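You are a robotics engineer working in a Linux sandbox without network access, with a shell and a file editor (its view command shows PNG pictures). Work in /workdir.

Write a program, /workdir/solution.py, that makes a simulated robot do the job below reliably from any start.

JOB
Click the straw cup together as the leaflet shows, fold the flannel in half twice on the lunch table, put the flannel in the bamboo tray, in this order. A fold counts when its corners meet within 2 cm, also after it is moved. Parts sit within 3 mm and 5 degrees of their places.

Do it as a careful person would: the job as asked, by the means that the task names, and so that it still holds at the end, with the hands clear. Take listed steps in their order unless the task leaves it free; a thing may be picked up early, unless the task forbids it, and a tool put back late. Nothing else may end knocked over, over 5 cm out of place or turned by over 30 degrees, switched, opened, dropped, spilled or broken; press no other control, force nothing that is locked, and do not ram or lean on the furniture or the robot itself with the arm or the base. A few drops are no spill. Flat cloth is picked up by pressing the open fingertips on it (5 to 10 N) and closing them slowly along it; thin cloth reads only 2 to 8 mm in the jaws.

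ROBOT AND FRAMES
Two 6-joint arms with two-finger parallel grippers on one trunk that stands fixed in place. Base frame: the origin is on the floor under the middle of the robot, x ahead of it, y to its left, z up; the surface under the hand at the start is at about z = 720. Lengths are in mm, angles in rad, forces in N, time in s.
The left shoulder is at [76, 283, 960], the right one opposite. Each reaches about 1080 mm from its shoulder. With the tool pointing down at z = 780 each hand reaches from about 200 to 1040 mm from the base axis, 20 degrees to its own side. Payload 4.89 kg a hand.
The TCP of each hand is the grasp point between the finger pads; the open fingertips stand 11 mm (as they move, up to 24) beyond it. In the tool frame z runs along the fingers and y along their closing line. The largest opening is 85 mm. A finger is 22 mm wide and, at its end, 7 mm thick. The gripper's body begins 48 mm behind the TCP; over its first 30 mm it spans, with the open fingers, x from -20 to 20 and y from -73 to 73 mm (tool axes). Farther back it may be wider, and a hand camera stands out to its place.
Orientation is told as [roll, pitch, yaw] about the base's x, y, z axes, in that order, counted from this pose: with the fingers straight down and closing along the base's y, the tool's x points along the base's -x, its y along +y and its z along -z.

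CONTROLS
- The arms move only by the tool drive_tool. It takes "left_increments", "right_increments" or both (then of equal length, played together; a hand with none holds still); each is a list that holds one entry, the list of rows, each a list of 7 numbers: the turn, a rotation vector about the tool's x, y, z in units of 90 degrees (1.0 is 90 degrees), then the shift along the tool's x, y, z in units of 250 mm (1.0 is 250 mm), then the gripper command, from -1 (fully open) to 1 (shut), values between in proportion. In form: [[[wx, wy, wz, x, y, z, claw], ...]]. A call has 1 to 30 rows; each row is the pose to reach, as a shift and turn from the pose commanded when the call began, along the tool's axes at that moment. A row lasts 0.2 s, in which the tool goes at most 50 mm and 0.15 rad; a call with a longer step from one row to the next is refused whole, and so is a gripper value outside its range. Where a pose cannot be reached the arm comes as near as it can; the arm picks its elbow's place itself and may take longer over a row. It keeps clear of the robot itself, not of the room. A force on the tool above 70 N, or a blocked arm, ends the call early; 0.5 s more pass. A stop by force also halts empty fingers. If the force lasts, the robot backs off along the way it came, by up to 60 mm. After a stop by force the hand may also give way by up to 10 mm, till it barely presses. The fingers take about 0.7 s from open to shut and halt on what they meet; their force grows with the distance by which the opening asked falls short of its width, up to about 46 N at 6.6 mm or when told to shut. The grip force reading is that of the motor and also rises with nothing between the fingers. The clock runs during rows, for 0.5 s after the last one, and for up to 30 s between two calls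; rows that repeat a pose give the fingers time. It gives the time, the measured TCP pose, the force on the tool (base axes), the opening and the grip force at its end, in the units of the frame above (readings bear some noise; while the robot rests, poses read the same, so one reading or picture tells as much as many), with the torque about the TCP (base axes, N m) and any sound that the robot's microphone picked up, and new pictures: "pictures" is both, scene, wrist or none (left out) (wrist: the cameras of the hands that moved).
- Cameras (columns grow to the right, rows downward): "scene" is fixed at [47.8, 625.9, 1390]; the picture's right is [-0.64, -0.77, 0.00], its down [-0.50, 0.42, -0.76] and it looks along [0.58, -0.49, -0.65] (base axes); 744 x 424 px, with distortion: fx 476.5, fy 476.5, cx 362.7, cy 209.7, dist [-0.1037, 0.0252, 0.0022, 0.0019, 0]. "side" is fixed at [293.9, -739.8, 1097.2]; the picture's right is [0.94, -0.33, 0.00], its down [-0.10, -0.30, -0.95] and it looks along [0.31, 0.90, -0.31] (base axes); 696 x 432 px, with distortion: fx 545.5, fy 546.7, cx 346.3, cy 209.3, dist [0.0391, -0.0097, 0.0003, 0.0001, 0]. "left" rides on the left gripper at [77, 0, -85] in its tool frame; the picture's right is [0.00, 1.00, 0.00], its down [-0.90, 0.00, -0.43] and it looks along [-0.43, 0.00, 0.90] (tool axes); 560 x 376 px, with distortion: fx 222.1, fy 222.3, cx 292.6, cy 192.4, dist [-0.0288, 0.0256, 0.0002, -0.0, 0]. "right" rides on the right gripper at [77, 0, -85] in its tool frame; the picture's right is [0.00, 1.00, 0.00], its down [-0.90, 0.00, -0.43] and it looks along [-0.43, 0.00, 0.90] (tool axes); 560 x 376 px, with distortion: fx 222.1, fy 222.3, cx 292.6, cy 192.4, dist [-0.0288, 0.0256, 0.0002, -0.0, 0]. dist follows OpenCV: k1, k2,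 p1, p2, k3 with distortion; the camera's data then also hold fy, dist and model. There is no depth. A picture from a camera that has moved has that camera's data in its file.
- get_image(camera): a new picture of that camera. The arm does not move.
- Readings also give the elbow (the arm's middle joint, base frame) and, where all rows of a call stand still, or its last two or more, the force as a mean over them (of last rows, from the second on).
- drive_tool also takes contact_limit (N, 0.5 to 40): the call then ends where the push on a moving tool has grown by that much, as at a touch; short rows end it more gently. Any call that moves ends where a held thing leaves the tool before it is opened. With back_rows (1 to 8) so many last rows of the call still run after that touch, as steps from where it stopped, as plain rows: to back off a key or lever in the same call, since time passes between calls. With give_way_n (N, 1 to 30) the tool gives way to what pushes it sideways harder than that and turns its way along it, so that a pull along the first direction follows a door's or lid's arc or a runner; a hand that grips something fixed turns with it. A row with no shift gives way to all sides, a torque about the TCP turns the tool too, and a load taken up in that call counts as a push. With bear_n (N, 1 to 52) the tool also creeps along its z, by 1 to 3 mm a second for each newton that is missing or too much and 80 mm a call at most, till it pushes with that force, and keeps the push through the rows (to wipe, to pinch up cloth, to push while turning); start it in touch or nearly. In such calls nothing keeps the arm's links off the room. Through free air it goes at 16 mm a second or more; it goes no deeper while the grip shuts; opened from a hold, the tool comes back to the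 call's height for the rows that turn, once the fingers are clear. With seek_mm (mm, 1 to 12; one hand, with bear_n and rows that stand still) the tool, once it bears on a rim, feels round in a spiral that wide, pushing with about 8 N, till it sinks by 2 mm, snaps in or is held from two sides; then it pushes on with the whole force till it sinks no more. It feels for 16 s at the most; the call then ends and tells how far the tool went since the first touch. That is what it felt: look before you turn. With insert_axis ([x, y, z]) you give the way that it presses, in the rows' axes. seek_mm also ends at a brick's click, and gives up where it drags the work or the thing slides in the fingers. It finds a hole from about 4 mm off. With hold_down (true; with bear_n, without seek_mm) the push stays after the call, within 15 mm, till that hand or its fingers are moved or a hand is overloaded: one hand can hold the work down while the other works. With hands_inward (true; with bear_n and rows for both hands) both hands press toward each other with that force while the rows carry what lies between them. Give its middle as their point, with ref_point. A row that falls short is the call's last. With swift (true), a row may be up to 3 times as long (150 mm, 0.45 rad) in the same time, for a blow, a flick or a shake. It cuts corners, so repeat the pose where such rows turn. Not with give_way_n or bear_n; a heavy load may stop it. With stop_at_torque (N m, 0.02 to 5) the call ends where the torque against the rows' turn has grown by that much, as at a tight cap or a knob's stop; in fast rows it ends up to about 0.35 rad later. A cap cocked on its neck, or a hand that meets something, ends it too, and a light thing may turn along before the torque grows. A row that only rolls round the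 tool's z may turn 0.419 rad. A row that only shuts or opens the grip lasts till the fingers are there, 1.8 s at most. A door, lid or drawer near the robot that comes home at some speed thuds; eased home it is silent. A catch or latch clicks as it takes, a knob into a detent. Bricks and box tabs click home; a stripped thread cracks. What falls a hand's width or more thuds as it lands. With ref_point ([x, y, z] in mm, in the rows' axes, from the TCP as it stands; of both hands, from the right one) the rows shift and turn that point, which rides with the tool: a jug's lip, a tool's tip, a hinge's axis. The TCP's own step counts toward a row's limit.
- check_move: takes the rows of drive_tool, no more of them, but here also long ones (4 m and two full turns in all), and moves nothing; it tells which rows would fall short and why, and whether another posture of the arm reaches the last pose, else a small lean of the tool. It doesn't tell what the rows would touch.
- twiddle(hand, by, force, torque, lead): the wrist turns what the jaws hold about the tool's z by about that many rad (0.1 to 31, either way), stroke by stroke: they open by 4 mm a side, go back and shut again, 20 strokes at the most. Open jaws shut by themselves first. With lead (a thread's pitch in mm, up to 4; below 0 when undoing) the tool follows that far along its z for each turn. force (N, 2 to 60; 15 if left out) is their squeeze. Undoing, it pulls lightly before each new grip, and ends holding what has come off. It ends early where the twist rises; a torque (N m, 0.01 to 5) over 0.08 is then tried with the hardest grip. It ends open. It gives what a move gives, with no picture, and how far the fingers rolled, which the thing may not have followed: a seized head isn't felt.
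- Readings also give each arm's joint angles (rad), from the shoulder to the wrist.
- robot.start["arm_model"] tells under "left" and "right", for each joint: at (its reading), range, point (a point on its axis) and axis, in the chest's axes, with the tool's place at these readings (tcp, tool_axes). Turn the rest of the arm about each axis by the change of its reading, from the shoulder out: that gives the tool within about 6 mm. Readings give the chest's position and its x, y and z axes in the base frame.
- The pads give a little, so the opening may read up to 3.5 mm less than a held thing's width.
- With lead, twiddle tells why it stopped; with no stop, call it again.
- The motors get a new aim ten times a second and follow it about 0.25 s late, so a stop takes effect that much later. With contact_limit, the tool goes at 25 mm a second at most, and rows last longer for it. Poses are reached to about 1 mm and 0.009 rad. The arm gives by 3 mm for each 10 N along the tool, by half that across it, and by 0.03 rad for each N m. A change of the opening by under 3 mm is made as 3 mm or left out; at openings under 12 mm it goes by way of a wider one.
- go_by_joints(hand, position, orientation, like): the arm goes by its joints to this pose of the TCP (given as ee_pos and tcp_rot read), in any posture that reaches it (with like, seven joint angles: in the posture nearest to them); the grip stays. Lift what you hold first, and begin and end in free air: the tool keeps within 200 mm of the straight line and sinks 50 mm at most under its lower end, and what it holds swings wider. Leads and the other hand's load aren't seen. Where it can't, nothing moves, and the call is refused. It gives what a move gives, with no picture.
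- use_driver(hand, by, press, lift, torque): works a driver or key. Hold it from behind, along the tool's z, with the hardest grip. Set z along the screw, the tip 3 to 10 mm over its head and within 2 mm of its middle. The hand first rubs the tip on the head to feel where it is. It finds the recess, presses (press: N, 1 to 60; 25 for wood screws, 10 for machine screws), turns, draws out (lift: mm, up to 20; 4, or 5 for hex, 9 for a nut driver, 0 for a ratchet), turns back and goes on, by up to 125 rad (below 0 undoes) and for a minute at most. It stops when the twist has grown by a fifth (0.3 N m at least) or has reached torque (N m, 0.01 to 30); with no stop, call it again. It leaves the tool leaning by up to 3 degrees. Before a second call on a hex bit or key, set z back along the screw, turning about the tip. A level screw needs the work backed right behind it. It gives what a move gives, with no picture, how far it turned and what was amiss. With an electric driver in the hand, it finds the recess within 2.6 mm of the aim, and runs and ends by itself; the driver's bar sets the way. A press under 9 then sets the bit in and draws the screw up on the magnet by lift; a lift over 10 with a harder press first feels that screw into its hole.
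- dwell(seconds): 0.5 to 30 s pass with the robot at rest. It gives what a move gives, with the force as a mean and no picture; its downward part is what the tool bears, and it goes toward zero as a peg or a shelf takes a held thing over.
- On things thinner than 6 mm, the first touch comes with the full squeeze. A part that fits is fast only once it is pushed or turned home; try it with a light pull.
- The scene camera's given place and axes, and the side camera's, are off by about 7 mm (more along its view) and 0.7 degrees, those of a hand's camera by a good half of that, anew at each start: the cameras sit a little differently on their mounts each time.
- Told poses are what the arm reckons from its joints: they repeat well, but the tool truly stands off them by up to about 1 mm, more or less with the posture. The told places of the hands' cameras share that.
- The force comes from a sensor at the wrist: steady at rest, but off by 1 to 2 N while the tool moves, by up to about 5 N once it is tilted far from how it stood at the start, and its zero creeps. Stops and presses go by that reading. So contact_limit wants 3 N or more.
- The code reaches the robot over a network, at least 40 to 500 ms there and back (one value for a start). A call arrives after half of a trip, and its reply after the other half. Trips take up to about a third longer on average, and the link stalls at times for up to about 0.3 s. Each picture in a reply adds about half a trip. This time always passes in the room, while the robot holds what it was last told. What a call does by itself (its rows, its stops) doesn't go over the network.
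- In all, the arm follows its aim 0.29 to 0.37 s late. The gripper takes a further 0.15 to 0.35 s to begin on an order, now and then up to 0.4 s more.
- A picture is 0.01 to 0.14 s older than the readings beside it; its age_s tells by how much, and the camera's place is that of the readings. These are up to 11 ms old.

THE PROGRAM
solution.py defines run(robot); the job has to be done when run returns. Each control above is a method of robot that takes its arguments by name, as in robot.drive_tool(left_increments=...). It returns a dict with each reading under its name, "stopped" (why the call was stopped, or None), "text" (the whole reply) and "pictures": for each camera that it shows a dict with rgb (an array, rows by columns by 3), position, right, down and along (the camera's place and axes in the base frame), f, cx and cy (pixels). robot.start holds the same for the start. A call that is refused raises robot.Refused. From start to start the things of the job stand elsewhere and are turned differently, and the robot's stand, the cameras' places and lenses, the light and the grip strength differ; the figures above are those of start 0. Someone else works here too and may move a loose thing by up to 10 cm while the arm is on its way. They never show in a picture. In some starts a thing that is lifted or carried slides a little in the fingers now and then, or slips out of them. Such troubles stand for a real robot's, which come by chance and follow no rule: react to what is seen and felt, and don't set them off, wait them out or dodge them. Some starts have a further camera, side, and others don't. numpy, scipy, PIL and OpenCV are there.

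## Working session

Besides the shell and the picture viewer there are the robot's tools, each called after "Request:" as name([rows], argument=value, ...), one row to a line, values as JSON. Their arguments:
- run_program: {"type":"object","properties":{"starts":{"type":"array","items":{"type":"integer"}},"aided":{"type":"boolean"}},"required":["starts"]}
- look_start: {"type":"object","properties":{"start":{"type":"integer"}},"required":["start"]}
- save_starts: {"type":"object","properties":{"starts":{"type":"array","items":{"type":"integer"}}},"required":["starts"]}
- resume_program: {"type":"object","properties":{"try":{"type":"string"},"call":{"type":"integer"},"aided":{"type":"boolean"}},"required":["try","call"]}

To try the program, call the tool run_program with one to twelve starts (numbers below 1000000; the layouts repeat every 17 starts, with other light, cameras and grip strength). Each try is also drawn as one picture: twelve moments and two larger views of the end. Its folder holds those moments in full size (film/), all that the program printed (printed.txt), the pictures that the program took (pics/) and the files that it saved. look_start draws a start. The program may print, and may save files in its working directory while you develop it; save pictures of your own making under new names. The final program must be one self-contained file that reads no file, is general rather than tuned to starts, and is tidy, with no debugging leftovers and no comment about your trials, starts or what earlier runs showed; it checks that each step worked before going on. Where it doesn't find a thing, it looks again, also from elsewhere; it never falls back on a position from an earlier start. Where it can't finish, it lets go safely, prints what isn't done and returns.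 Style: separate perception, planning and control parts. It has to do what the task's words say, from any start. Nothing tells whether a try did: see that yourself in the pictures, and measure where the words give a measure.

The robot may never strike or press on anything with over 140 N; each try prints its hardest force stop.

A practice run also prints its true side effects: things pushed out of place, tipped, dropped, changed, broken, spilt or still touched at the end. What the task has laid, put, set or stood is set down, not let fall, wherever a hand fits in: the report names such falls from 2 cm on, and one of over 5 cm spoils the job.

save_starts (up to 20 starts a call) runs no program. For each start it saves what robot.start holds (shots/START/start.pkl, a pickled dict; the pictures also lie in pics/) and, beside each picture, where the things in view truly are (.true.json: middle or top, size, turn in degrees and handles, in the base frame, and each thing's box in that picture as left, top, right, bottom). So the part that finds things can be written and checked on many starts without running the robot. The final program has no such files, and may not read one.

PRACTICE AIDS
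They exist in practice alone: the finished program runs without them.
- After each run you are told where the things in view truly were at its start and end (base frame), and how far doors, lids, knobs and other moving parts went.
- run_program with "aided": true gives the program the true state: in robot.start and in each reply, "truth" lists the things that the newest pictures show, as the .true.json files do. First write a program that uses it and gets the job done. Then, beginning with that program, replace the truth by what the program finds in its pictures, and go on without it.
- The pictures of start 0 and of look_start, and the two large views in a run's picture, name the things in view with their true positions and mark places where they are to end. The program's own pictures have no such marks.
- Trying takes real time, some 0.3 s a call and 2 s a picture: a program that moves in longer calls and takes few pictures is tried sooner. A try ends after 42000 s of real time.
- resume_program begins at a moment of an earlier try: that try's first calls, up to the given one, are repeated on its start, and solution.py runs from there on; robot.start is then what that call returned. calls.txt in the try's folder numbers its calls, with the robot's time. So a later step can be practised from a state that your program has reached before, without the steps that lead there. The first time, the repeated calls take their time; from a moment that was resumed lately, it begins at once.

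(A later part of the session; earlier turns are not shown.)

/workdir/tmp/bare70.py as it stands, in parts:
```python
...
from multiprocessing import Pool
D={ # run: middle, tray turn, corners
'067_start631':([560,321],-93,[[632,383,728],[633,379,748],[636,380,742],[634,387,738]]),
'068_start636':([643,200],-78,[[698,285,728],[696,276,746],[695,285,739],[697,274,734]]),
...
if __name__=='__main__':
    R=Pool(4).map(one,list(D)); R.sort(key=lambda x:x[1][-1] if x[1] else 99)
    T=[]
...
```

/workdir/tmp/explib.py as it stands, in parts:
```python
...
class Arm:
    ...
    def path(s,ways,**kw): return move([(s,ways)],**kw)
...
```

Request:
run_program(starts=[660,661,662,663,664,665,666,667,668,669,670,671])

```text
start 660: the program ran to its end; ended at 684 s after 244 calls; force stops 0; side effects: none; picture: runs/071_start660/film.png
truly, at the start (base frame, mm): two-handled cup holder middle [623.0, -136.0, 756.0], turned 17.0 degrees; white cup liner middle [640.0, -267.0, 773.0], turned -90.0 degrees; purple name band middle [637.0, -363.0, 735.0], turned -90.0 degrees; blue straw middle [645.0, -440.0, 790.0], turned -90.0 degrees; yellow cup lid middle [550.0, -270.0, 742.0], turned -90.0 degrees; pink mouthpiece middle [699.0, -269.0, 728.0], turned -23.0 degrees; green straw cover middle [550.0, -425.0, 762.0], turned -90.0 degrees; flannel middle [596.0, 94.0, 739.0], its own corners [[500.0, 107.0, 723.0], [582.0, 33.0, 723.0], [770.0, 128.0, 723.0], [566.0, 200.0, 724.0]], 36% lying open; lunch table top [750.0, 0.0, 720.0], turned -180.0 degrees; cloth tray top [584.0, 307.0, 725.0], turned -105.0 degrees; cup parts board middle [595.0, -345.0, 742.0], turned -90.0 degrees; bamboo tray middle [584.0, 307.0, 729.0], turned -105.0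 degrees; straw cup leaflet middle [914.0, 86.0, 853.0], turned -83.0 degrees
truly, at the end (base frame, mm): two-handled cup holder middle [450.0, -526.0, 756.0], turned 90.0 degrees; white cup liner middle [450.0, -526.0, 773.0], turned 171.0 degrees; purple name band middle [450.0, -525.0, 773.0], turned -71.0 degrees; blue straw middle [451.0, -526.0, 799.0], turned -90.0 degrees; yellow cup lid middle [450.0, -526.0, 823.0], turned -80.0 degrees; pink mouthpiece middle [451.0, -526.0, 866.0], turned 72.0 degrees; green straw cover middle [450.0, -526.0, 855.0], turned -15.0 degrees; flannel middle [586.0, 302.0, 738.0], its own corners [[531.0, 378.0, 728.0], [529.0, 380.0, 752.0], [534.0, 388.0, 739.0], [532.0, 380.0, 734.0]], 27% lying open; lunch table top [750.0, 0.0, 720.0], turned -180.0 degrees; cloth tray top [584.0, 307.0, 725.0], turned -105.0 degrees; bamboo tray middle [584.0, 307.0, 729.0], turned -105.0 degrees; cup parts board middle [595.0, -345.0, 742.0], turned -90.0 degrees; straw cup leaflet middle [914.0, 86.0, 853.0], turned -83.0 degrees

start 661: the program ran to its end; ended at 632 s after 240 calls; force stops 0; side effects: none; picture: runs/071_start661/film.png
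truly, at the start (base frame, mm): two-handled cup holder middle [709.0, -54.0, 756.0], turned 176.0 degrees; white cup liner middle [690.0, -167.0, 773.0], turned -90.0 degrees; purple name band middle [687.0, -263.0, 735.0], turned -90.0 degrees; blue straw middle [695.0, -340.0, 790.0], turned -90.0 degrees; yellow cup lid middle [600.0, -170.0, 742.0], turned -90.0 degrees; pink mouthpiece middle [595.0, -255.0, 743.0], turned -90.0 degrees; green straw cover middle [600.0, -325.0, 762.0], turned -90.0 degrees; flannel middle [645.0, 195.0, 739.0], its own corners [[550.0, 207.0, 723.0], [632.0, 133.0, 723.0], [819.0, 223.0, 723.0], [607.0, 297.0, 740.0]], 36% lying open; lunch table top [800.0, 100.0, 720.0], turned 180.0 degrees; cloth tray top [599.0, 415.0, 725.0], turned -111.0 degrees; cup parts board middle [645.0, -245.0, 742.0], turned -90.0 degrees; bamboo tray middle [599.0, 415.0, 729.0], turned -111.0 degrees
truly, at the end (base frame, mm): two-handled cup holder middle [499.0, -421.0, 756.0], turned 89.0 degrees; white cup liner middle [498.0, -422.0, 773.0], turned -6.0 degrees; purple name band middle [499.0, -421.0, 773.0], turned -69.0 degrees; blue straw middle [499.0, -422.0, 799.0], turned -91.0 degrees; yellow cup lid middle [498.0, -422.0, 823.0], turned -64.0 degrees; pink mouthpiece middle [499.0, -422.0, 866.0], turned -135.0 degrees; green straw cover middle [498.0, -422.0, 855.0], turned -90.0 degrees; flannel middle [601.0, 415.0, 737.0], its own corners [[557.0, 498.0, 728.0], [554.0, 499.0, 748.0], [561.0, 505.0, 741.0], [559.0, 501.0, 734.0]], 27% lying open; lunch table top [800.0, 100.0, 720.0], turned 180.0 degrees; cloth tray top [599.0, 415.0, 725.0], turned -111.0 degrees; bamboo tray middle [599.0, 415.0, 729.0], turned -111.0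 degrees; cup parts board middle [645.0, -245.0, 742.0], turned -90.0 degrees; straw cup leaflet middle [974.0, 219.0, 853.0], turned -77.0 degrees

start 662: the program ran to its end; ended at 691 s after 289 calls; force stops 0; side effects: none; picture: runs/071_start662/film.png
truly, at the start (base frame, mm): two-handled cup holder middle [776.0, -101.0, 756.0], turned -129.0 degrees; white cup liner middle [755.0, -272.0, 773.0], turned -96.0 degrees; purple name band middle [742.0, -367.0, 735.0], turned -96.0 degrees; blue straw middle [742.0, -445.0, 790.0], turned -96.0 degrees; yellow cup lid middle [665.0, -265.0, 742.0], turned -96.0 degrees; pink mouthpiece middle [651.0, -349.0, 743.0], turned -96.0 degrees; green straw cover middle [649.0, -419.0, 762.0], turned -96.0 degrees; flannel middle [695.0, 95.0, 738.0], its own corners [[599.0, 107.0, 723.0], [682.0, 33.0, 723.0], [871.0, 126.0, 723.0], [661.0, 201.0, 725.0]], 38% lying open; lunch table top [850.0, 0.0, 720.0], turned 180.0 degrees; cloth tray top [654.0, 338.0, 725.0], turned -57.0 degrees; bamboo tray middle [654.0, 338.0, 729.0], turned -57.0 degrees; cup parts board middle [702.0, -345.0, 742.0], turned -96.0 degrees
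truly, at the end (base frame, mm): two-handled cup holder middle [547.0, -531.0, 756.0], turned -90.0 degrees; white cup liner middle [548.0, -531.0, 773.0], turned 159.0 degrees; purple name band middle [548.0, -531.0, 773.0], turned -72.0 degrees; blue straw middle [548.0, -531.0, 799.0], turned -95.0 degrees; yellow cup lid middle [548.0, -531.0, 823.0], turned -81.0 degrees; pink mouthpiece middle [548.0, -531.0, 866.0], turned -66.0 degrees; green straw cover middle [548.0, -531.0, 855.0], turned -95.0 degrees; flannel middle [645.0, 328.0, 741.0], its own corners [[672.0, 420.0, 728.0], [674.0, 422.0, 749.0], [658.0, 418.0, 740.0], [674.0, 420.0, 735.0]], 25% lying open; lunch table top [850.0, 0.0, 720.0], turned 180.0 degrees; cloth tray top [654.0, 338.0, 725.0], turned -57.0 degrees; bamboo tray middle [654.0, 338.0, 729.0], turned -57.0 degrees; cup parts board middle [702.0, -345.0, 742.0], turned -96.0 degrees

start 663: the program ran to its end; ended at 769 s after 323 calls; force stops 0; side effects: none; picture: runs/071_start663/film.png
truly, at the start (base frame, mm): two-handled cup holder middle [649.0, -45.0, 756.0], turned -11.0 degrees; white cup liner middle [646.0, -169.0, 773.0], turned -93.0 degrees; purple name band middle [639.0, -264.0, 735.0], turned -93.0 degrees; blue straw middle [644.0, -342.0, 790.0], turned -93.0 degrees; yellow cup lid middle [556.0, -168.0, 742.0], turned -93.0 degrees; pink mouthpiece middle [548.0, -252.0, 743.0], turned -93.0 degrees; green straw cover middle [549.0, -322.0, 762.0], turned -93.0 degrees; flannel middle [595.0, 195.0, 738.0], its own corners [[499.0, 207.0, 723.0], [582.0, 133.0, 723.0], [771.0, 226.0, 723.0], [561.0, 301.0, 725.0]], 38% lying open; lunch table top [750.0, 100.0, 720.0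], turned 180.0 degrees; cloth tray top [519.0, 421.0, 725.0], turned -70.0 degrees; cup parts board middle [598.0, -245.0, 742.0], turned -93.0 degrees; straw cup leaflet middle [914.0, 163.0, 853.0], turned -75.0 degrees; bamboo tray middle [519.0, 421.0, 729.0], turned -70.0 degrees
truly, at the end (base frame, mm): two-handled cup holder middle [449.0, -424.0, 756.0], turned -90.0 degrees; white cup liner middle [450.0, -425.0, 773.0], turned 179.0 degrees; purple name band middle [450.0, -425.0, 773.0], turned -74.0 degrees; blue straw middle [449.0, -425.0, 799.0], turned -93.0 degrees; yellow cup lid middle [450.0, -425.0, 823.0], turned -67.0 degrees; pink mouthpiece middle [449.0, -425.0, 866.0], turned -52.0 degrees; green straw cover middle [450.0, -425.0, 855.0], turned -93.0 degrees; flannel middle [526.0, 422.0, 740.0], its own corners [[568.0, 505.0, 728.0], [563.0, 508.0, 755.0], [566.0, 510.0, 739.0], [563.0, 507.0, 733.0]], 26% lying open; lunch table top [750.0, 100.0, 720.0], turned 180.0 degrees; cloth tray top [519.0, 421.0, 725.0], turned -70.0 degrees; bamboo tray middle [519.0, 421.0, 729.0], turned -70.0 degrees; cup parts board middle [598.0, -245.0, 742.0], turned -93.0 degrees; straw cup leaflet middle [914.0, 163.0, 853.0], turned -75.0 degrees

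start 664: the program ran to its end; ended at 656 s after 242 calls; force stops 0; side effects: none; picture: runs/071_start664/film.png
truly, at the start (base frame, mm): two-handled cup holder middle [673.0, -20.0, 756.0], turned 111.0 degrees; white cup liner middle [690.0, -167.0, 773.0], turned -90.0 degrees; purple name band middle [687.0, -263.0, 735.0], turned -90.0 degrees; blue straw middle [695.0, -340.0, 790.0], turned -90.0 degrees; yellow cup lid middle [600.0, -170.0, 742.0], turned -90.0 degrees; pink mouthpiece middle [595.0, -255.0, 743.0], turned -90.0 degrees; green straw cover middle [600.0, -325.0, 762.0], turned -90.0 degrees; flannel middle [645.0, 195.0, 738.0], its own corners [[549.0, 207.0, 723.0], [632.0, 133.0, 723.0], [821.0, 226.0, 723.0], [611.0, 301.0, 725.0]], 38% lying open; lunch table top [800.0, 100.0, 720.0], turned 180.0 degrees; cloth tray top [665.0, 436.0, 725.0], turned -86.0 degrees; cup parts board middle [645.0, -245.0, 742.0], turned -90.0 degrees; bamboo tray middle [665.0, 436.0, 729.0], turned -86.0 degrees
truly, at the end (base frame, mm): two-handled cup holder middle [498.0, -421.0, 756.0], turned 90.0 degrees; white cup liner middle [496.0, -421.0, 773.0], turned 178.0 degrees; purple name band middle [497.0, -421.0, 773.0], turned -71.0 degrees; blue straw middle [496.0, -421.0, 799.0], turned -91.0 degrees; yellow cup lid middle [496.0, -421.0, 823.0], turned -66.0 degrees; pink mouthpiece middle [496.0, -421.0, 866.0], turned -56.0 degrees; green straw cover middle [496.0, -421.0, 855.0], turned -90.0 degrees; flannel middle [653.0, 428.0, 741.0], its own corners [[718.0, 496.0, 728.0], [715.0, 503.0, 749.0], [695.0, 503.0, 739.0], [716.0, 497.0, 735.0]], 26% lying open; lunch table top [800.0, 100.0, 720.0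], turned 180.0 degrees; cloth tray top [665.0, 436.0, 725.0], turned -86.0 degrees; bamboo tray middle [665.0, 436.0, 729.0], turned -86.0 degrees; cup parts board middle [645.0, -245.0, 742.0], turned -90.0 degrees

start 665: the program ran to its end; ended at 661 s after 247 calls; force stops 0; side effects: none; picture: runs/071_start665/film.png
truly, at the start (base frame, mm): two-handled cup holder middle [623.0, -55.0, 756.0], turned -2.0 degrees; white cup liner middle [590.0, -217.0, 773.0], turned -90.0 degrees; purple name band middle [587.0, -313.0, 735.0], turned -90.0 degrees; blue straw middle [595.0, -390.0, 790.0], turned -90.0 degrees; yellow cup lid middle [500.0, -220.0, 742.0], turned -90.0 degrees; pink mouthpiece middle [495.0, -305.0, 743.0], turned -90.0 degrees; green straw cover middle [500.0, -375.0, 762.0], turned -90.0 degrees; flannel middle [545.0, 143.0, 740.0], its own corners [[450.0, 157.0, 723.0], [532.0, 83.0, 723.0], [719.0, 176.0, 723.0], [507.0, 241.0, 757.0]], 35% lying open; lunch table top [700.0, 50.0, 720.0], turned 180.0 degrees; cloth tray top [563.0, 322.0, 725.0], turned -93.0 degrees; straw cup leaflet middle [868.0, 147.0, 853.0], turned -104.0 degrees; bamboo tray middle [563.0, 322.0, 729.0], turned -93.0 degrees; cup parts board middle [545.0, -295.0, 742.0], turned -90.0 degrees
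truly, at the end (base frame, mm): two-handled cup holder middle [395.0, -471.0, 756.0], turned -90.0 degrees; white cup liner middle [396.0, -472.0, 773.0], turned -17.0 degrees; purple name band middle [395.0, -471.0, 773.0], turned -73.0 degrees; blue straw middle [395.0, -472.0, 799.0], turned -93.0 degrees; yellow cup lid middle [396.0, -472.0, 823.0], turned -82.0 degrees; pink mouthpiece middle [395.0, -472.0, 866.0], turned -57.0 degrees; green straw cover middle [396.0, -472.0, 855.0], turned -90.0 degrees; flannel middle [556.0, 313.0, 737.0], its own corners [[625.0, 379.0, 728.0], [630.0, 378.0, 749.0], [630.0, 382.0, 741.0], [628.0, 379.0, 735.0]], 26% lying open; lunch table top [700.0, 50.0, 720.0], turned 180.0 degrees; cloth tray top [563.0, 322.0, 725.0], turned -93.0 degrees; bamboo tray middle [563.0, 322.0, 729.0], turned -93.0 degrees; cup parts board middle [545.0, -295.0, 742.0], turned -90.0 degrees; straw cup leaflet middle [868.0, 147.0, 853.0], turned -104.0 degrees

start 666: the program ran to its end; ended at 714 s after 311 calls; force stops 0; side effects: none; picture: runs/071_start666/film.png
truly, at the start (base frame, mm): two-handled cup holder middle [764.0, -62.0, 756.0], turned -139.0 degrees; white cup liner middle [761.0, -222.0, 773.0], turned -95.0 degrees; purple name band middle [750.0, -317.0, 735.0], turned -95.0 degrees; blue straw middle [752.0, -395.0, 790.0], turned -95.0 degrees; yellow cup lid middle [671.0, -218.0, 742.0], turned -95.0 degrees; pink mouthpiece middle [659.0, -302.0, 743.0], turned -95.0 degrees; green straw cover middle [658.0, -372.0, 762.0], turned -95.0 degrees; flannel middle [695.0, 145.0, 738.0], its own corners [[599.0, 157.0, 723.0], [682.0, 83.0, 723.0], [871.0, 176.0, 723.0],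 [661.0, 251.0, 725.0]], 38% lying open; lunch table top [850.0, 50.0, 720.0], turned 180.0 degrees; cloth tray top [612.0, 354.0, 725.0], turned -65.0 degrees; cup parts board middle [710.0, -296.0, 742.0], turned -95.0 degrees; bamboo tray middle [612.0, 354.0, 729.0], turned -65.0 degrees
truly, at the end (base frame, mm): two-handled cup holder middle [546.0, -478.0, 756.0], turned -91.0 degrees; white cup liner middle [546.0, -477.0, 773.0], turned 173.0 degrees; purple name band middle [545.0, -477.0, 773.0], turned -71.0 degrees; blue straw middle [546.0, -477.0, 799.0], turned -94.0 degrees; yellow cup lid middle [546.0, -477.0, 823.0], turned -82.0 degrees; pink mouthpiece middle [546.0, -477.0, 867.0], turned -67.0 degrees; green straw cover middle [546.0, -477.0, 855.0], turned -97.0 degrees; flannel middle [619.0, 367.0, 741.0], its own corners [[650.0, 452.0, 728.0], [652.0, 456.0, 748.0], [648.0, 459.0, 739.0], [654.0, 453.0, 734.0]], 25% lying open; lunch table top [850.0, 50.0, 720.0], turned 180.0 degrees; cloth tray top [612.0, 354.0, 725.0], turned -65.0 degrees; bamboo tray middle [612.0, 354.0, 729.0], turned -65.0 degrees; cup parts board middle [710.0, -296.0, 742.0], turned -95.0 degrees

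start 667: the program ran to its end; ended at 685 s after 258 calls; force stops 0; side effects: none; picture: runs/071_start667/film.png
truly, at the start (base frame, mm): two-handled cup holder middle [733.0, -114.0, 756.0], turned 162.0 degrees; white cup liner middle [740.0, -267.0, 773.0], turned -90.0 degrees; purple name band middle [737.0, -363.0, 735.0], turned -90.0 degrees; blue straw middle [745.0, -440.0, 790.0], turned -90.0 degrees; yellow cup lid middle [650.0, -270.0, 742.0], turned -90.0 degrees; pink mouthpiece middle [586.0, -273.0, 728.0], turned -20.0 degrees; green straw cover middle [650.0, -425.0, 762.0], turned -90.0 degrees; flannel middle [695.0, 95.0, 738.0], its own corners [[599.0, 107.0, 723.0], [682.0, 33.0, 723.0], [871.0, 127.0, 723.0], [661.0, 202.0, 725.0]], 38% lying open; lunch table top [850.0, 0.0, 720.0], turned -180.0 degrees; cloth tray top [611.0, 342.0, 725.0], turned -60.0 degrees; bamboo tray middle [611.0, 342.0, 729.0], turned -60.0 degrees; cup parts board middle [695.0, -345.0, 742.0], turned -90.0 degrees
truly, at the end (base frame, mm): two-handled cup holder middle [546.0, -518.0, 756.0], turned 89.0 degrees; white cup liner middle [547.0, -518.0, 773.0], turned 151.0 degrees; purple name band middle [547.0, -518.0, 773.0], turned -75.0 degrees; blue straw middle [547.0, -518.0, 799.0], turned -90.0 degrees; yellow cup lid middle [547.0, -518.0, 823.0], turned -80.0 degrees; pink mouthpiece middle [547.0, -518.0, 866.0], turned -113.0 degrees; green straw cover middle [547.0, -518.0, 855.0], turned -15.0 degrees; flannel middle [616.0, 339.0, 741.0], its own corners [[631.0, 431.0, 728.0], [632.0, 429.0, 754.0], [638.0, 433.0, 739.0], [635.0, 433.0, 734.0]], 26% lying open; lunch table top [850.0, 0.0, 720.0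], turned -180.0 degrees; cloth tray top [611.0, 342.0, 725.0], turned -60.0 degrees; bamboo tray middle [611.0, 342.0, 729.0], turned -60.0 degrees; cup parts board middle [695.0, -345.0, 742.0], turned -90.0 degrees

start 668: the program ran to its end; ended at 890 s after 388 calls; force stops 0; side effects: none; picture: runs/071_start668/film.png
truly, at the start (base frame, mm): two-handled cup holder middle [703.0, -32.0, 756.0], turned 85.0 degrees; white cup liner middle [746.0, -168.0, 773.0], turned -94.0 degrees; purple name band middle [736.0, -263.0, 735.0], turned -94.0 degrees; blue straw middle [739.0, -341.0, 790.0], turned -94.0 degrees; yellow cup lid middle [656.0, -165.0, 742.0], turned -94.0 degrees; pink mouthpiece middle [645.0, -249.0, 743.0], turned -94.0 degrees; green straw cover middle [645.0, -319.0, 762.0], turned -94.0 degrees; flannel middle [696.0, 194.0, 739.0], its own corners [[600.0, 207.0, 723.0], [682.0, 133.0, 723.0], [871.0, 224.0, 723.0], [663.0, 288.0, 757.0]], 36% lying open; lunch table top [850.0, 100.0, 720.0], turned 180.0 degrees; cloth tray top [705.0, 381.0, 725.0], turned -86.0 degrees; cup parts board middle [696.0, -243.0, 742.0], turned -94.0 degrees; bamboo tray middle [705.0, 381.0, 729.0], turned -86.0 degrees
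truly, at the end (base frame, mm): two-handled cup holder middle [548.0, -422.0, 756.0], turned 90.0 degrees; white cup liner middle [548.0, -422.0, 773.0], turned 177.0 degrees; purple name band middle [548.0, -422.0, 773.0], turned -73.0 degrees; blue straw middle [547.0, -421.0, 799.0], turned -98.0 degrees; yellow cup lid middle [548.0, -422.0, 823.0], turned -65.0 degrees; pink mouthpiece middle [547.0, -421.0, 866.0], turned -136.0 degrees; green straw cover middle [548.0, -422.0, 855.0], turned 164.0 degrees; flannel middle [697.0, 379.0, 740.0], its own corners [[763.0, 449.0, 728.0], [763.0, 451.0, 747.0], [764.0, 449.0, 741.0], [765.0, 450.0, 736.0]], 26% lying open; lunch table top [850.0, 100.0, 720.0], turned 180.0 degrees; cloth tray top [705.0, 381.0, 725.0], turned -86.0 degrees; bamboo tray middle [705.0, 381.0, 729.0], turned -86.0 degrees; cup parts board middle [696.0, -243.0, 742.0], turned -94.0 degrees; straw cup leaflet middle [1005.0, 68.0, 853.0], turned -102.0 degrees

start 669: the program ran to its end; ended at 724 s after 254 calls; force stops 0; side effects: none; picture: runs/071_start669/film.png
truly, at the start (base frame, mm): two-handled cup holder middle [713.0, -18.0, 756.0], turned 83.0 degrees; white cup liner middle [745.0, -168.0, 773.0], turned -84.0 degrees; purple name band middle [751.0, -263.0, 735.0], turned -84.0 degrees; blue straw middle [767.0, -339.0, 790.0], turned -84.0 degrees; yellow cup lid middle [656.0, -179.0, 742.0], turned -84.0 degrees; pink mouthpiece middle [577.0, -191.0, 728.0], turned -60.0 degrees; green straw cover middle [671.0, -334.0, 762.0], turned -84.0 degrees; flannel middle [695.0, 195.0, 738.0], its own corners [[599.0, 207.0, 723.0], [682.0, 133.0, 723.0], [871.0, 226.0, 723.0],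 [665.0, 300.0, 724.0]], 37% lying open; lunch table top [850.0, 100.0, 720.0], turned 180.0 degrees; cloth tray top [651.0, 406.0, 725.0], turned -83.0 degrees; bamboo tray middle [651.0, 406.0, 729.0], turned -83.0 degrees; cup parts board middle [708.0, -250.0, 742.0], turned -84.0 degrees
truly, at the end (base frame, mm): two-handled cup holder middle [547.0, -438.0, 756.0], turned 89.0 degrees; white cup liner middle [548.0, -437.0, 773.0], turned -177.0 degrees; purple name band middle [548.0, -437.0, 773.0], turned -74.0 degrees; blue straw middle [548.0, -437.0, 799.0], turned -71.0 degrees; yellow cup lid middle [548.0, -437.0, 823.0], turned -81.0 degrees; pink mouthpiece middle [548.0, -437.0, 866.0], turned 93.0 degrees; green straw cover middle [548.0, -437.0, 855.0], turned 9.0 degrees; flannel middle [646.0, 409.0, 741.0], its own corners [[699.0, 486.0, 728.0], [696.0, 493.0, 744.0], [700.0, 484.0, 739.0], [692.0, 489.0, 733.0]], 26% lying open; lunch table top [850.0, 100.0, 720.0], turned 180.0 degrees; cloth tray top [651.0, 406.0, 725.0], turned -83.0 degrees; bamboo tray middle [651.0, 406.0, 729.0], turned -83.0 degrees; cup parts board middle [708.0, -250.0, 742.0], turned -84.0 degrees; straw cup leaflet middle [1029.0, 120.0, 853.0], turned -104.0 degrees

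start 670: the program ran to its end; ended at 1158 s after 417 calls; force stops 0; side effects: none; picture: runs/071_start670/film.png
truly, at the start (base frame, mm): two-handled cup holder middle [690.0, -163.0, 756.0], turned 174.0 degrees; white cup liner middle [690.0, -317.0, 773.0], turned -90.0 degrees; purple name band middle [731.0, -418.0, 734.0], turned -90.0 degrees; blue straw middle [695.0, -490.0, 790.0], turned -90.0 degrees; yellow cup lid middle [600.0, -320.0, 742.0], turned -90.0 degrees; pink mouthpiece middle [755.0, -325.0, 728.0], turned -67.0 degrees; green straw cover middle [600.0, -475.0, 762.0], turned -90.0 degrees; flannel middle [646.0, 38.0, 741.0], its own corners [[523.0, 43.0, 729.0], [632.0, -13.0, 723.0], [795.0, 11.0, 724.0], [627.0, 156.0, 728.0]], 34% lying open; lunch table top [800.0, -50.0, 720.0], turned 180.0 degrees; cloth tray top [647.0, 211.0, 725.0], turned -79.0 degrees; bamboo tray middle [647.0, 211.0, 729.0], turned -79.0 degrees; cup parts board middle [645.0, -395.0, 742.0], turned -90.0 degrees
truly, at the end (base frame, mm): two-handled cup holder middle [496.0, -568.0, 756.0], turned 90.0 degrees; white cup liner middle [496.0, -568.0, 773.0], turned -17.0 degrees; purple name band middle [496.0, -568.0, 773.0], turned -22.0 degrees; blue straw middle [496.0, -567.0, 799.0], turned -80.0 degrees; yellow cup lid middle [496.0, -568.0, 823.0], turned -82.0 degrees; pink mouthpiece middle [496.0, -567.0, 866.0], turned -87.0 degrees; green straw cover middle [496.0, -568.0, 855.0], turned -30.0 degrees; flannel middle [635.0, 209.0, 740.0], its own corners [[685.0, 274.0, 734.0], [699.0, 282.0, 728.0], [704.0, 285.0, 746.0], [699.0, 276.0, 738.0]], 25% lying open; lunch table top [800.0, -50.0, 720.0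], turned 180.0 degrees; cloth tray top [648.0, 209.0, 725.0], turned -80.0 degrees; bamboo tray middle [648.0, 209.0, 729.0], turned -80.0 degrees; cup parts board middle [645.0, -395.0, 742.0], turned -90.0 degrees; straw cup leaflet middle [975.0, -120.0, 853.0], turned -103.0 degrees

start 671: the program ran to its end; ended at 669 s after 245 calls; force stops 0; side effects: none; picture: runs/071_start671/film.png
truly, at the start (base frame, mm): two-handled cup holder middle [749.0, 29.0, 756.0], turned -30.0 degrees; white cup liner middle [738.0, -119.0, 773.0], turned -91.0 degrees; purple name band middle [734.0, -215.0, 735.0], turned -91.0 degrees; blue straw middle [742.0, -292.0, 790.0], turned -91.0 degrees; yellow cup lid middle [648.0, -121.0, 742.0], turned -91.0 degrees; pink mouthpiece middle [642.0, -206.0, 743.0], turned -91.0 degrees; green straw cover middle [647.0, -276.0, 762.0], turned -91.0 degrees; flannel middle [696.0, 244.0, 739.0], its own corners [[599.0, 256.0, 723.0], [682.0, 183.0, 723.0], [871.0, 275.0, 723.0], [661.0, 351.0, 725.0]], 38% lying open; lunch table top [850.0, 150.0, 720.0], turned 180.0 degrees; cloth tray top [711.0, 452.0, 725.0], turned -101.0 degrees; bamboo tray middle [711.0, 452.0, 729.0], turned -101.0 degrees
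truly, at the end (base frame, mm): two-handled cup holder middle [550.0, -368.0, 756.0], turned -90.0 degrees; white cup liner middle [550.0, -369.0, 773.0], turned 179.0 degrees; purple name band middle [550.0, -369.0, 773.0], turned -11.0 degrees; blue straw middle [551.0, -369.0, 799.0], turned -112.0 degrees; yellow cup lid middle [550.0, -369.0, 823.0], turned -101.0 degrees; pink mouthpiece middle [551.0, -369.0, 866.0], turned -70.0 degrees; green straw cover middle [550.0, -369.0, 855.0], turned -91.0 degrees; flannel middle [707.0, 453.0, 740.0], its own corners [[652.0, 530.0, 728.0], [656.0, 534.0, 747.0], [664.0, 543.0, 739.0], [656.0, 536.0, 733.0]], 26% lying open; lunch table top [850.0, 150.0, 720.0], turned 180.0 degrees; cloth tray top [711.0, 452.0, 725.0], turned -101.0 degrees; bamboo tray middle [711.0, 452.0, 729.0], turned -101.0 degrees; cup parts board middle [693.0, -196.0, 742.0], turned -91.0 degrees; straw cup leaflet middle [1020.0, 261.0, 853.0], turned -108.0 degrees
```

```bash
cd /workdir && python3 - <<'EOF'
s=open('tmp/bare70.py').read()
new='''
'071_start660':([586,302],-105,[[531,378,728],[529,380,752],[534,388,739],[532,380,734]]),
'071_start661':([601,415],-111,[[557,498,728],[554,499,748],[561,505,741],[559,501,734]]),
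'071_start662':([645,328],-57,[[672,420,728],[674,422,749],[658,418,740],[674,420,735]]),
'071_start663':([526,422],-70,[[568,505,728],[563,508,755],[566,510,739],[563,507,733]]),
'071_start664':([653,428],-86,[[718,496,728],[715,503,749],[695,503,739],[716,497,735]]),
'071_start665':([556,313],-93,[[625,379,728],[630,378,749],[630,382,741],[628,379,735]]),
'071_start666':([619,367],-65,[[650,452,728],[652,456,748],[648,459,739],[654,453,734]]),
'071_start667':([616,339],-60,[[631,431,728],[632,429,754],[638,433,739],[635,433,734]]),
'071_start668':([697,379],-86,[[763,449,728],[763,451,747],[764,449,741],[765,450,736]]),
'071_start669':([646,409],-83,[[699,486,728],[696,493,744],[700,484,739],[692,489,733]]),
'071_start670':([635,209],-80,[[699,282,728],[704,285,746],[699,276,738],[685,274,734]]),
'071_start671':([707,453],-101,[[652,530,728],[656,534,747],[664,543,739],[656,536,733]]),
'''
s=s.replace("D={ # run: middle, tray turn, corners\n","D={"+new)
s=s.replace("R=Pool(4).map(one,list(D)); R.sort(key=lambda x:x[1][-1] if x[1] else 99)","R=Pool(4).map(one,[k for k in D if k[:3] in sys.argv[1:]]); R.sort(key=lambda x:x[2][1][0]-x[2][0][0])")
open('tmp/bare71.py','w').write(s)
EOF
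timeout 400 python3 tmp/bare71.py 071; ls runs/064_start632/pics | wc -l; ls runs/06[0-3]_*/pics 2>/dev/null | wc -l
```

```text
071_start664 [17.5, 15.5] c1 [-3.  7.] c2 [-22.   9.] c3 [-2.  1.] c2-c1 [-20.   1.] max 24.0
071_start662 [17.0] c1 [3. 1.] c2 [-13.   6.] c3 [ 2. -1.] c2-c1 [-16.   5.] max 16.5
071_start670 [16.0] c1 [5. 2.] c2 [-1. -6.] c3 [-15.  -5.] c2-c1 [-6. -8.] max 22.0
071_start666 [32.0, 20.0, 14.0] c1 [4. 3.] c2 [1. 7.] c3 [ 4. -1.] c2-c1 [-2.  4.] max 8.5
071_start665 [17.5, 15.5] c1 [ 5. -1.] c2 [5. 3.] c3 [3. 0.] c2-c1 [-0.  4.] max 5.8
071_start668 [13.5] c1 [0. 2.] c2 [ 1. -0.] c3 [2. 1.] c2-c1 [ 1. -2.] max 2.2
071_start669 [12.5] c1 [-2.  7.] c2 [ 1. -2.] c3 [-7.  4.] c2-c1 [ 3. -9.] max 9.8
071_start663 [15.5] c1 [-4.  5.] c2 [-0.  5.] c3 [-4.  4.] c2-c1 [4. 1.] max 5.8
071_start667 [20.0, 14.5] c1 [-0. -2.] c2 [ 7. -2.] c3 [ 4. -0.] c2-c1 [7. 0.] max 7.3
071_start661 [11.5] c1 [-0.  3.] c2 [ 8. -1.] c3 [ 4. -1.] c2-c1 [ 8. -4.] max 9.2
071_start660 [8.5] c1 [1. 2.] c2 [10. -0.] c3 [ 2. -0.] c2-c1 [ 9. -3.] max 10.4
071_start671 [23.5, 20.0, 14.5] c1 [ 5. -3.] c2 [15. -9.] c3 [ 7. -3.] c2-c1 [10. -6.] max 17.7
168
2859
```

View /tmp/a.png

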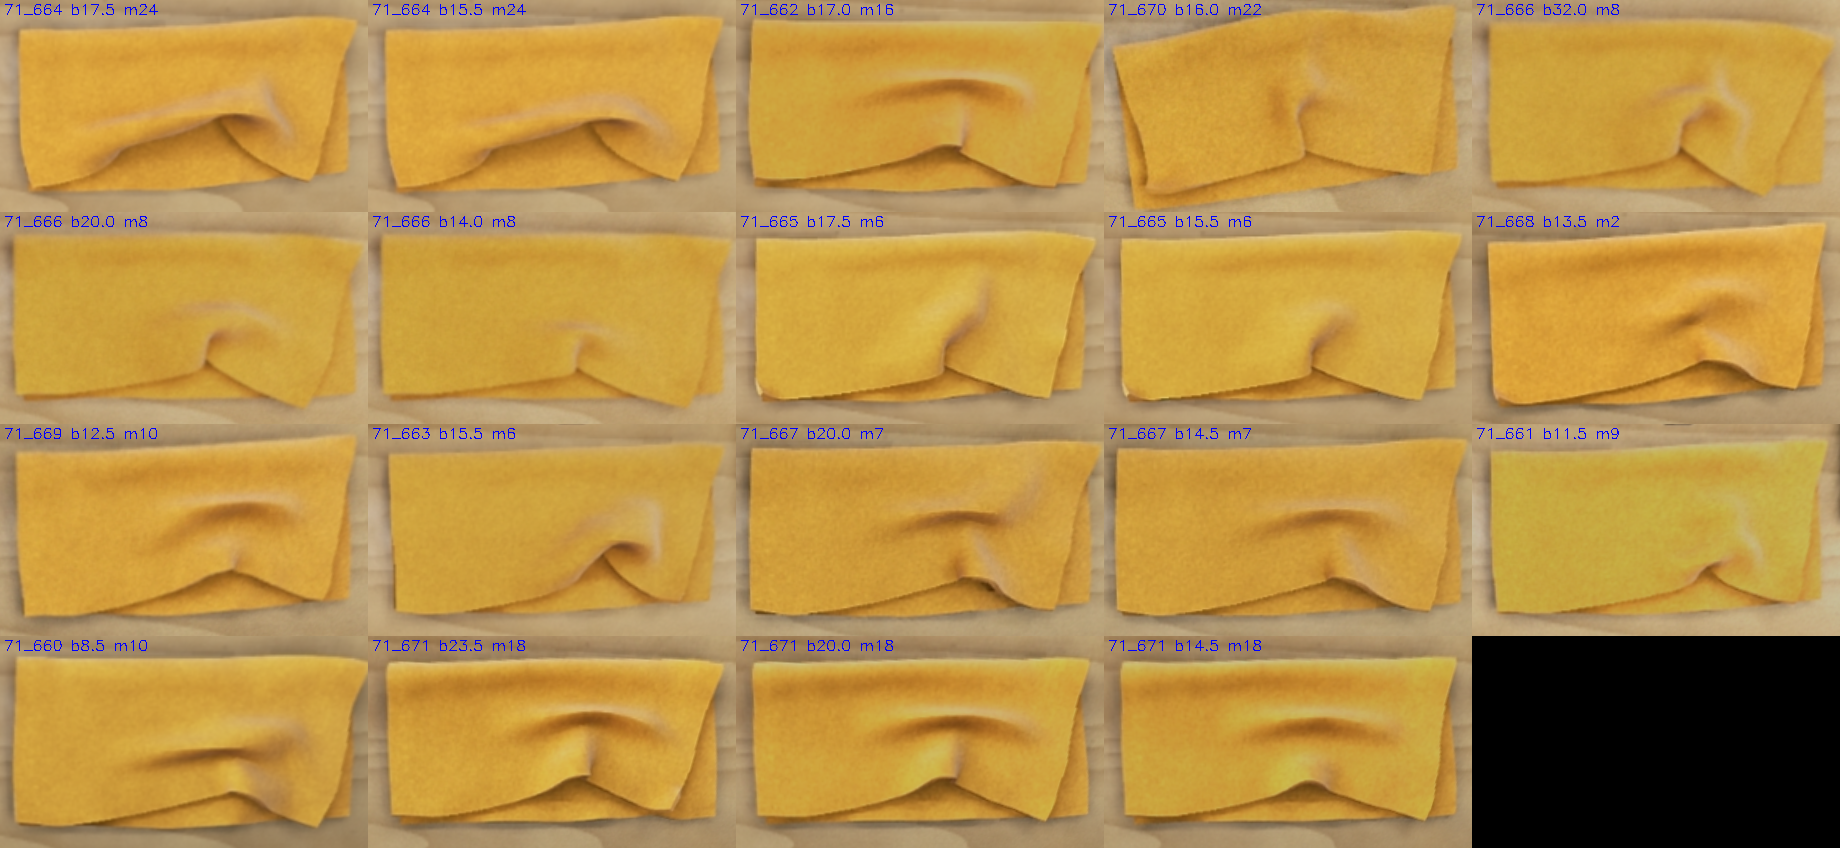

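```bash
cd /workdir && python3 - <<'EOF'
from PIL import Image, ImageDraw
import glob, os
rows=[]
for run,n in (('071_start670',21),('070_start653',7),('068_start636',7)):
    fs=sorted(glob.glob(f'runs/{run}/pics/*_right.png')+glob.glob(f'runs/{run}/pics/*_left.png'),key=os.path.basename)
    first=next(i for i,f in enumerate(fs) if 'left' in f and not os.path.basename(f).startswith('000'))
    rows+= [(run,f) for f in fs[first:first+n]]
    while len(rows)%7: rows.append(None)
W=Image.new('RGB',(7*280,len(rows)//7*188))
for i,x in enumerate(rows):
    if x:
        im=Image.open(x[1]).convert('RGB').resize((280,188)); ImageDraw.Draw(im).text((3,2),x[0][-3:]+' '+os.path.basename(x[1])[:5],fill=(0,0,255))
        W.paste(im,((i%7)*280,(i//7)*188))
W.save('/tmp/s670.png')
EOF
```

```text
(no output)
```

View /tmp/s670.png

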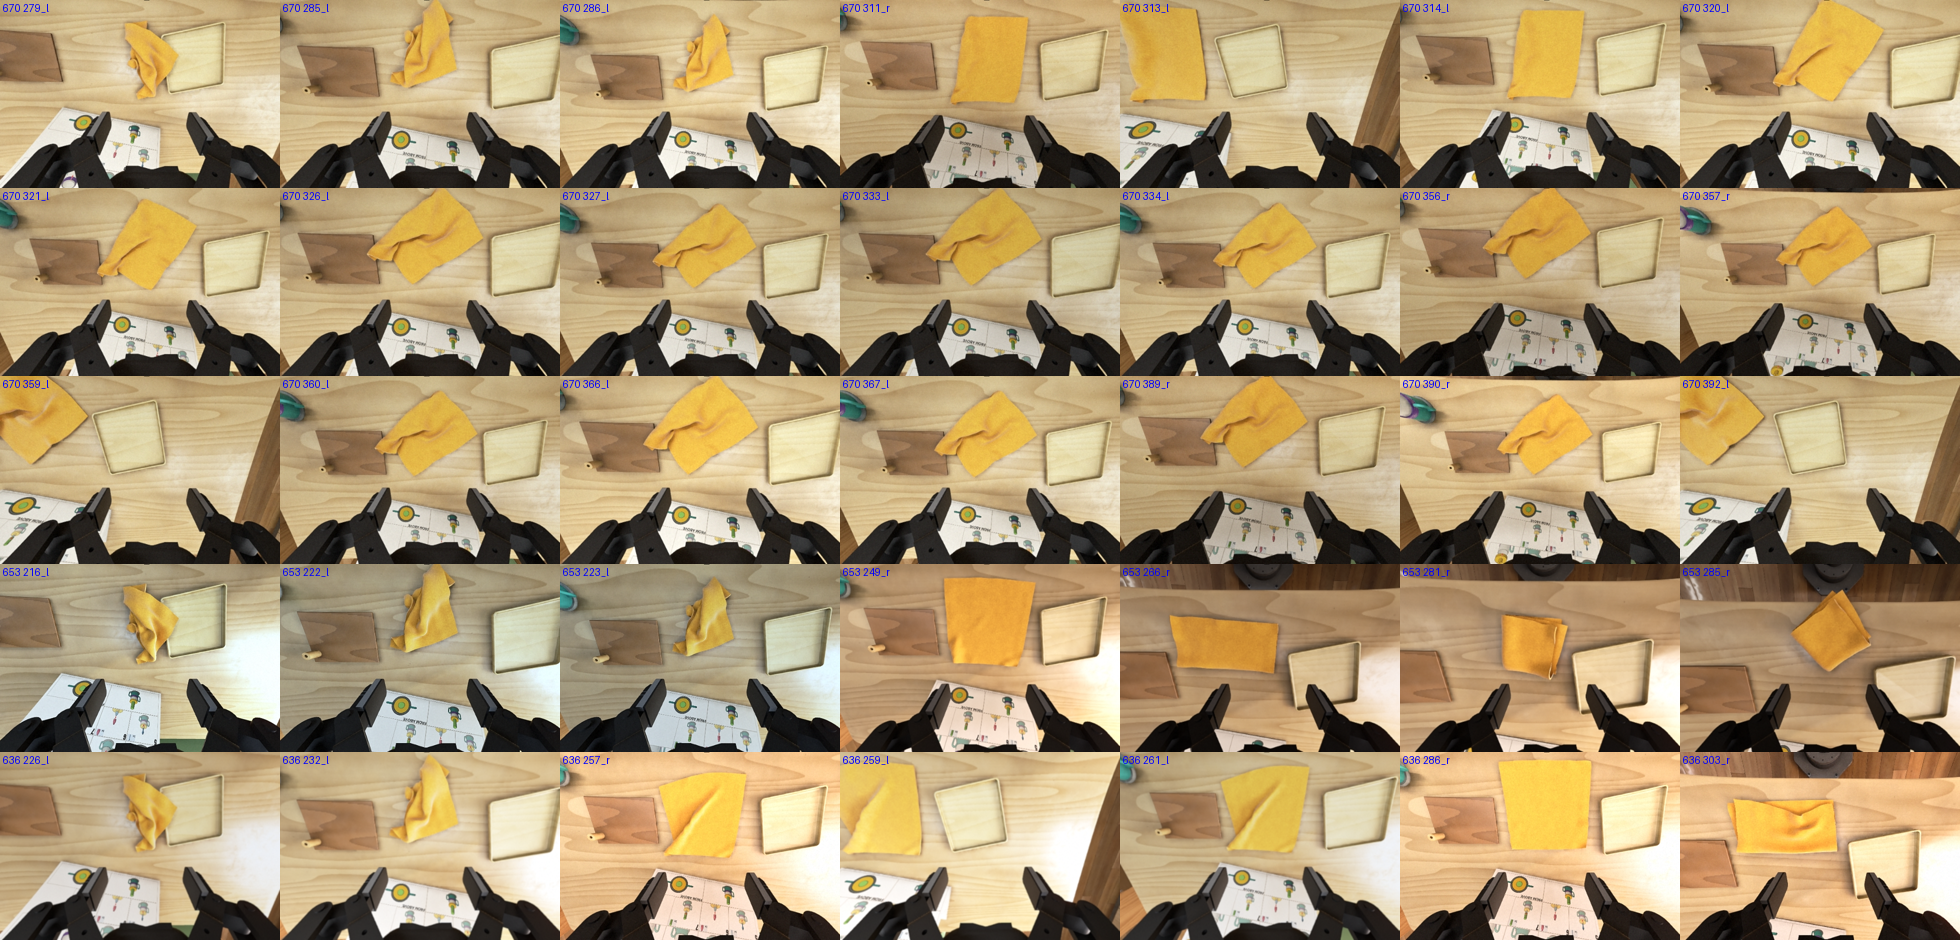

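```bash
cd /workdir; cmp solution.py tmp/clean_071.py.txt && echo same; wc -l solution.py src/*.py; ls; ls tmp | head -100; grep -n "STROKE_LOSS\|BARE_WIDTH" src/*.py
```

```text
same
  2192 solution.py
   249 src/a_head.py
    98 src/b_view.py
   301 src/c_parts.py
   196 src/d_table.py
   231 src/e_plan.py
   214 src/f_clothplan.py
   220 src/g_control.py
   390 src/h_cup.py
   270 src/i_flannel.py
    23 src/j_run.py
  4384 total
keep
log.txt
pics
runs
shots
solution.py
src
src_018
src_021
src_023
src_025
src_028
src_029
src_030
src_032
src_033
src_035
src_037
src_039
src_043
src_044
src_052
src_053
src_054
src_055
src_058
src_059
src_062
src_068
start0
tmp
a.png
a.txt
an11.py
b.png
b.txt
bal.py
bal2.py
bare70.py
bare71.py
build.py
cache_040.pkl
cache_041.pkl
cache_042.pkl
cache_043.pkl
cache_044.pkl
cache_052.pkl
cache_053.pkl
cache_054.pkl
cache_060.pkl
camlib.py
cases.py
ce.py
ce2.py
ce3.py
clean_055.py.txt
clean_064.py.txt
clean_067.py.txt
clean_069.py.txt
clean_071.py.txt
cm.py
col.py
cor.py
cor2.py
cuponly.py
dbg.py
dec.py
drop.py
e1.py
e10.py
e11.py
e12.py
e13.py
e14.py
e15.py
e16.py
e17.py
e18.py
e19.py
e2.py
e20.py
e21.py
e22.py
e23.py
e24.py
e25.py
e26.py
e27.py
e28.py
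e29.py
e3.py
e4.py
e40.py
e41.py
e42.py
e43.py
e44.py
e45.py
e46.py
e47.py
e48.py
e49.py
e5.py
e50.py
e51.py
e52.py
e53.py
e54.py
e55.py
e6.py
e7.py
e8.py
e9.py
ed.py
ev.py
exp10.py
exp11.py
exp12.py
exp13.py
exp14.py
exp14_full.py
exp7.py
exp8.py
exp9.py
explib.py
f1pics.py
f1view.py
f2pics.py
far.py
fit_ev.py
fs2.py
src/a_head.py:45:BARE_LINE, BARE_WIDTH = 44.0, 13.0              # so far from the near hem, so much of the lower layer should show then
src/a_head.py:47:STROKE_LOSS = 5.0                               # by which it follows the fingers less far
src/f_clothplan.py:141:            for away in (.87 * CLOTH_SIDE, bare + 22, BARE_WIDTH + 22 - STROKE_LOSS)]
src/f_clothplan.py:148:    aim = np.add(SECOND_FOLD_AIM, (0, min(.85 * (bare - BARE_WIDTH), 4)))
src/i_flannel.py:181:            if not remaining or bare < BARE_WIDTH + 5:
```

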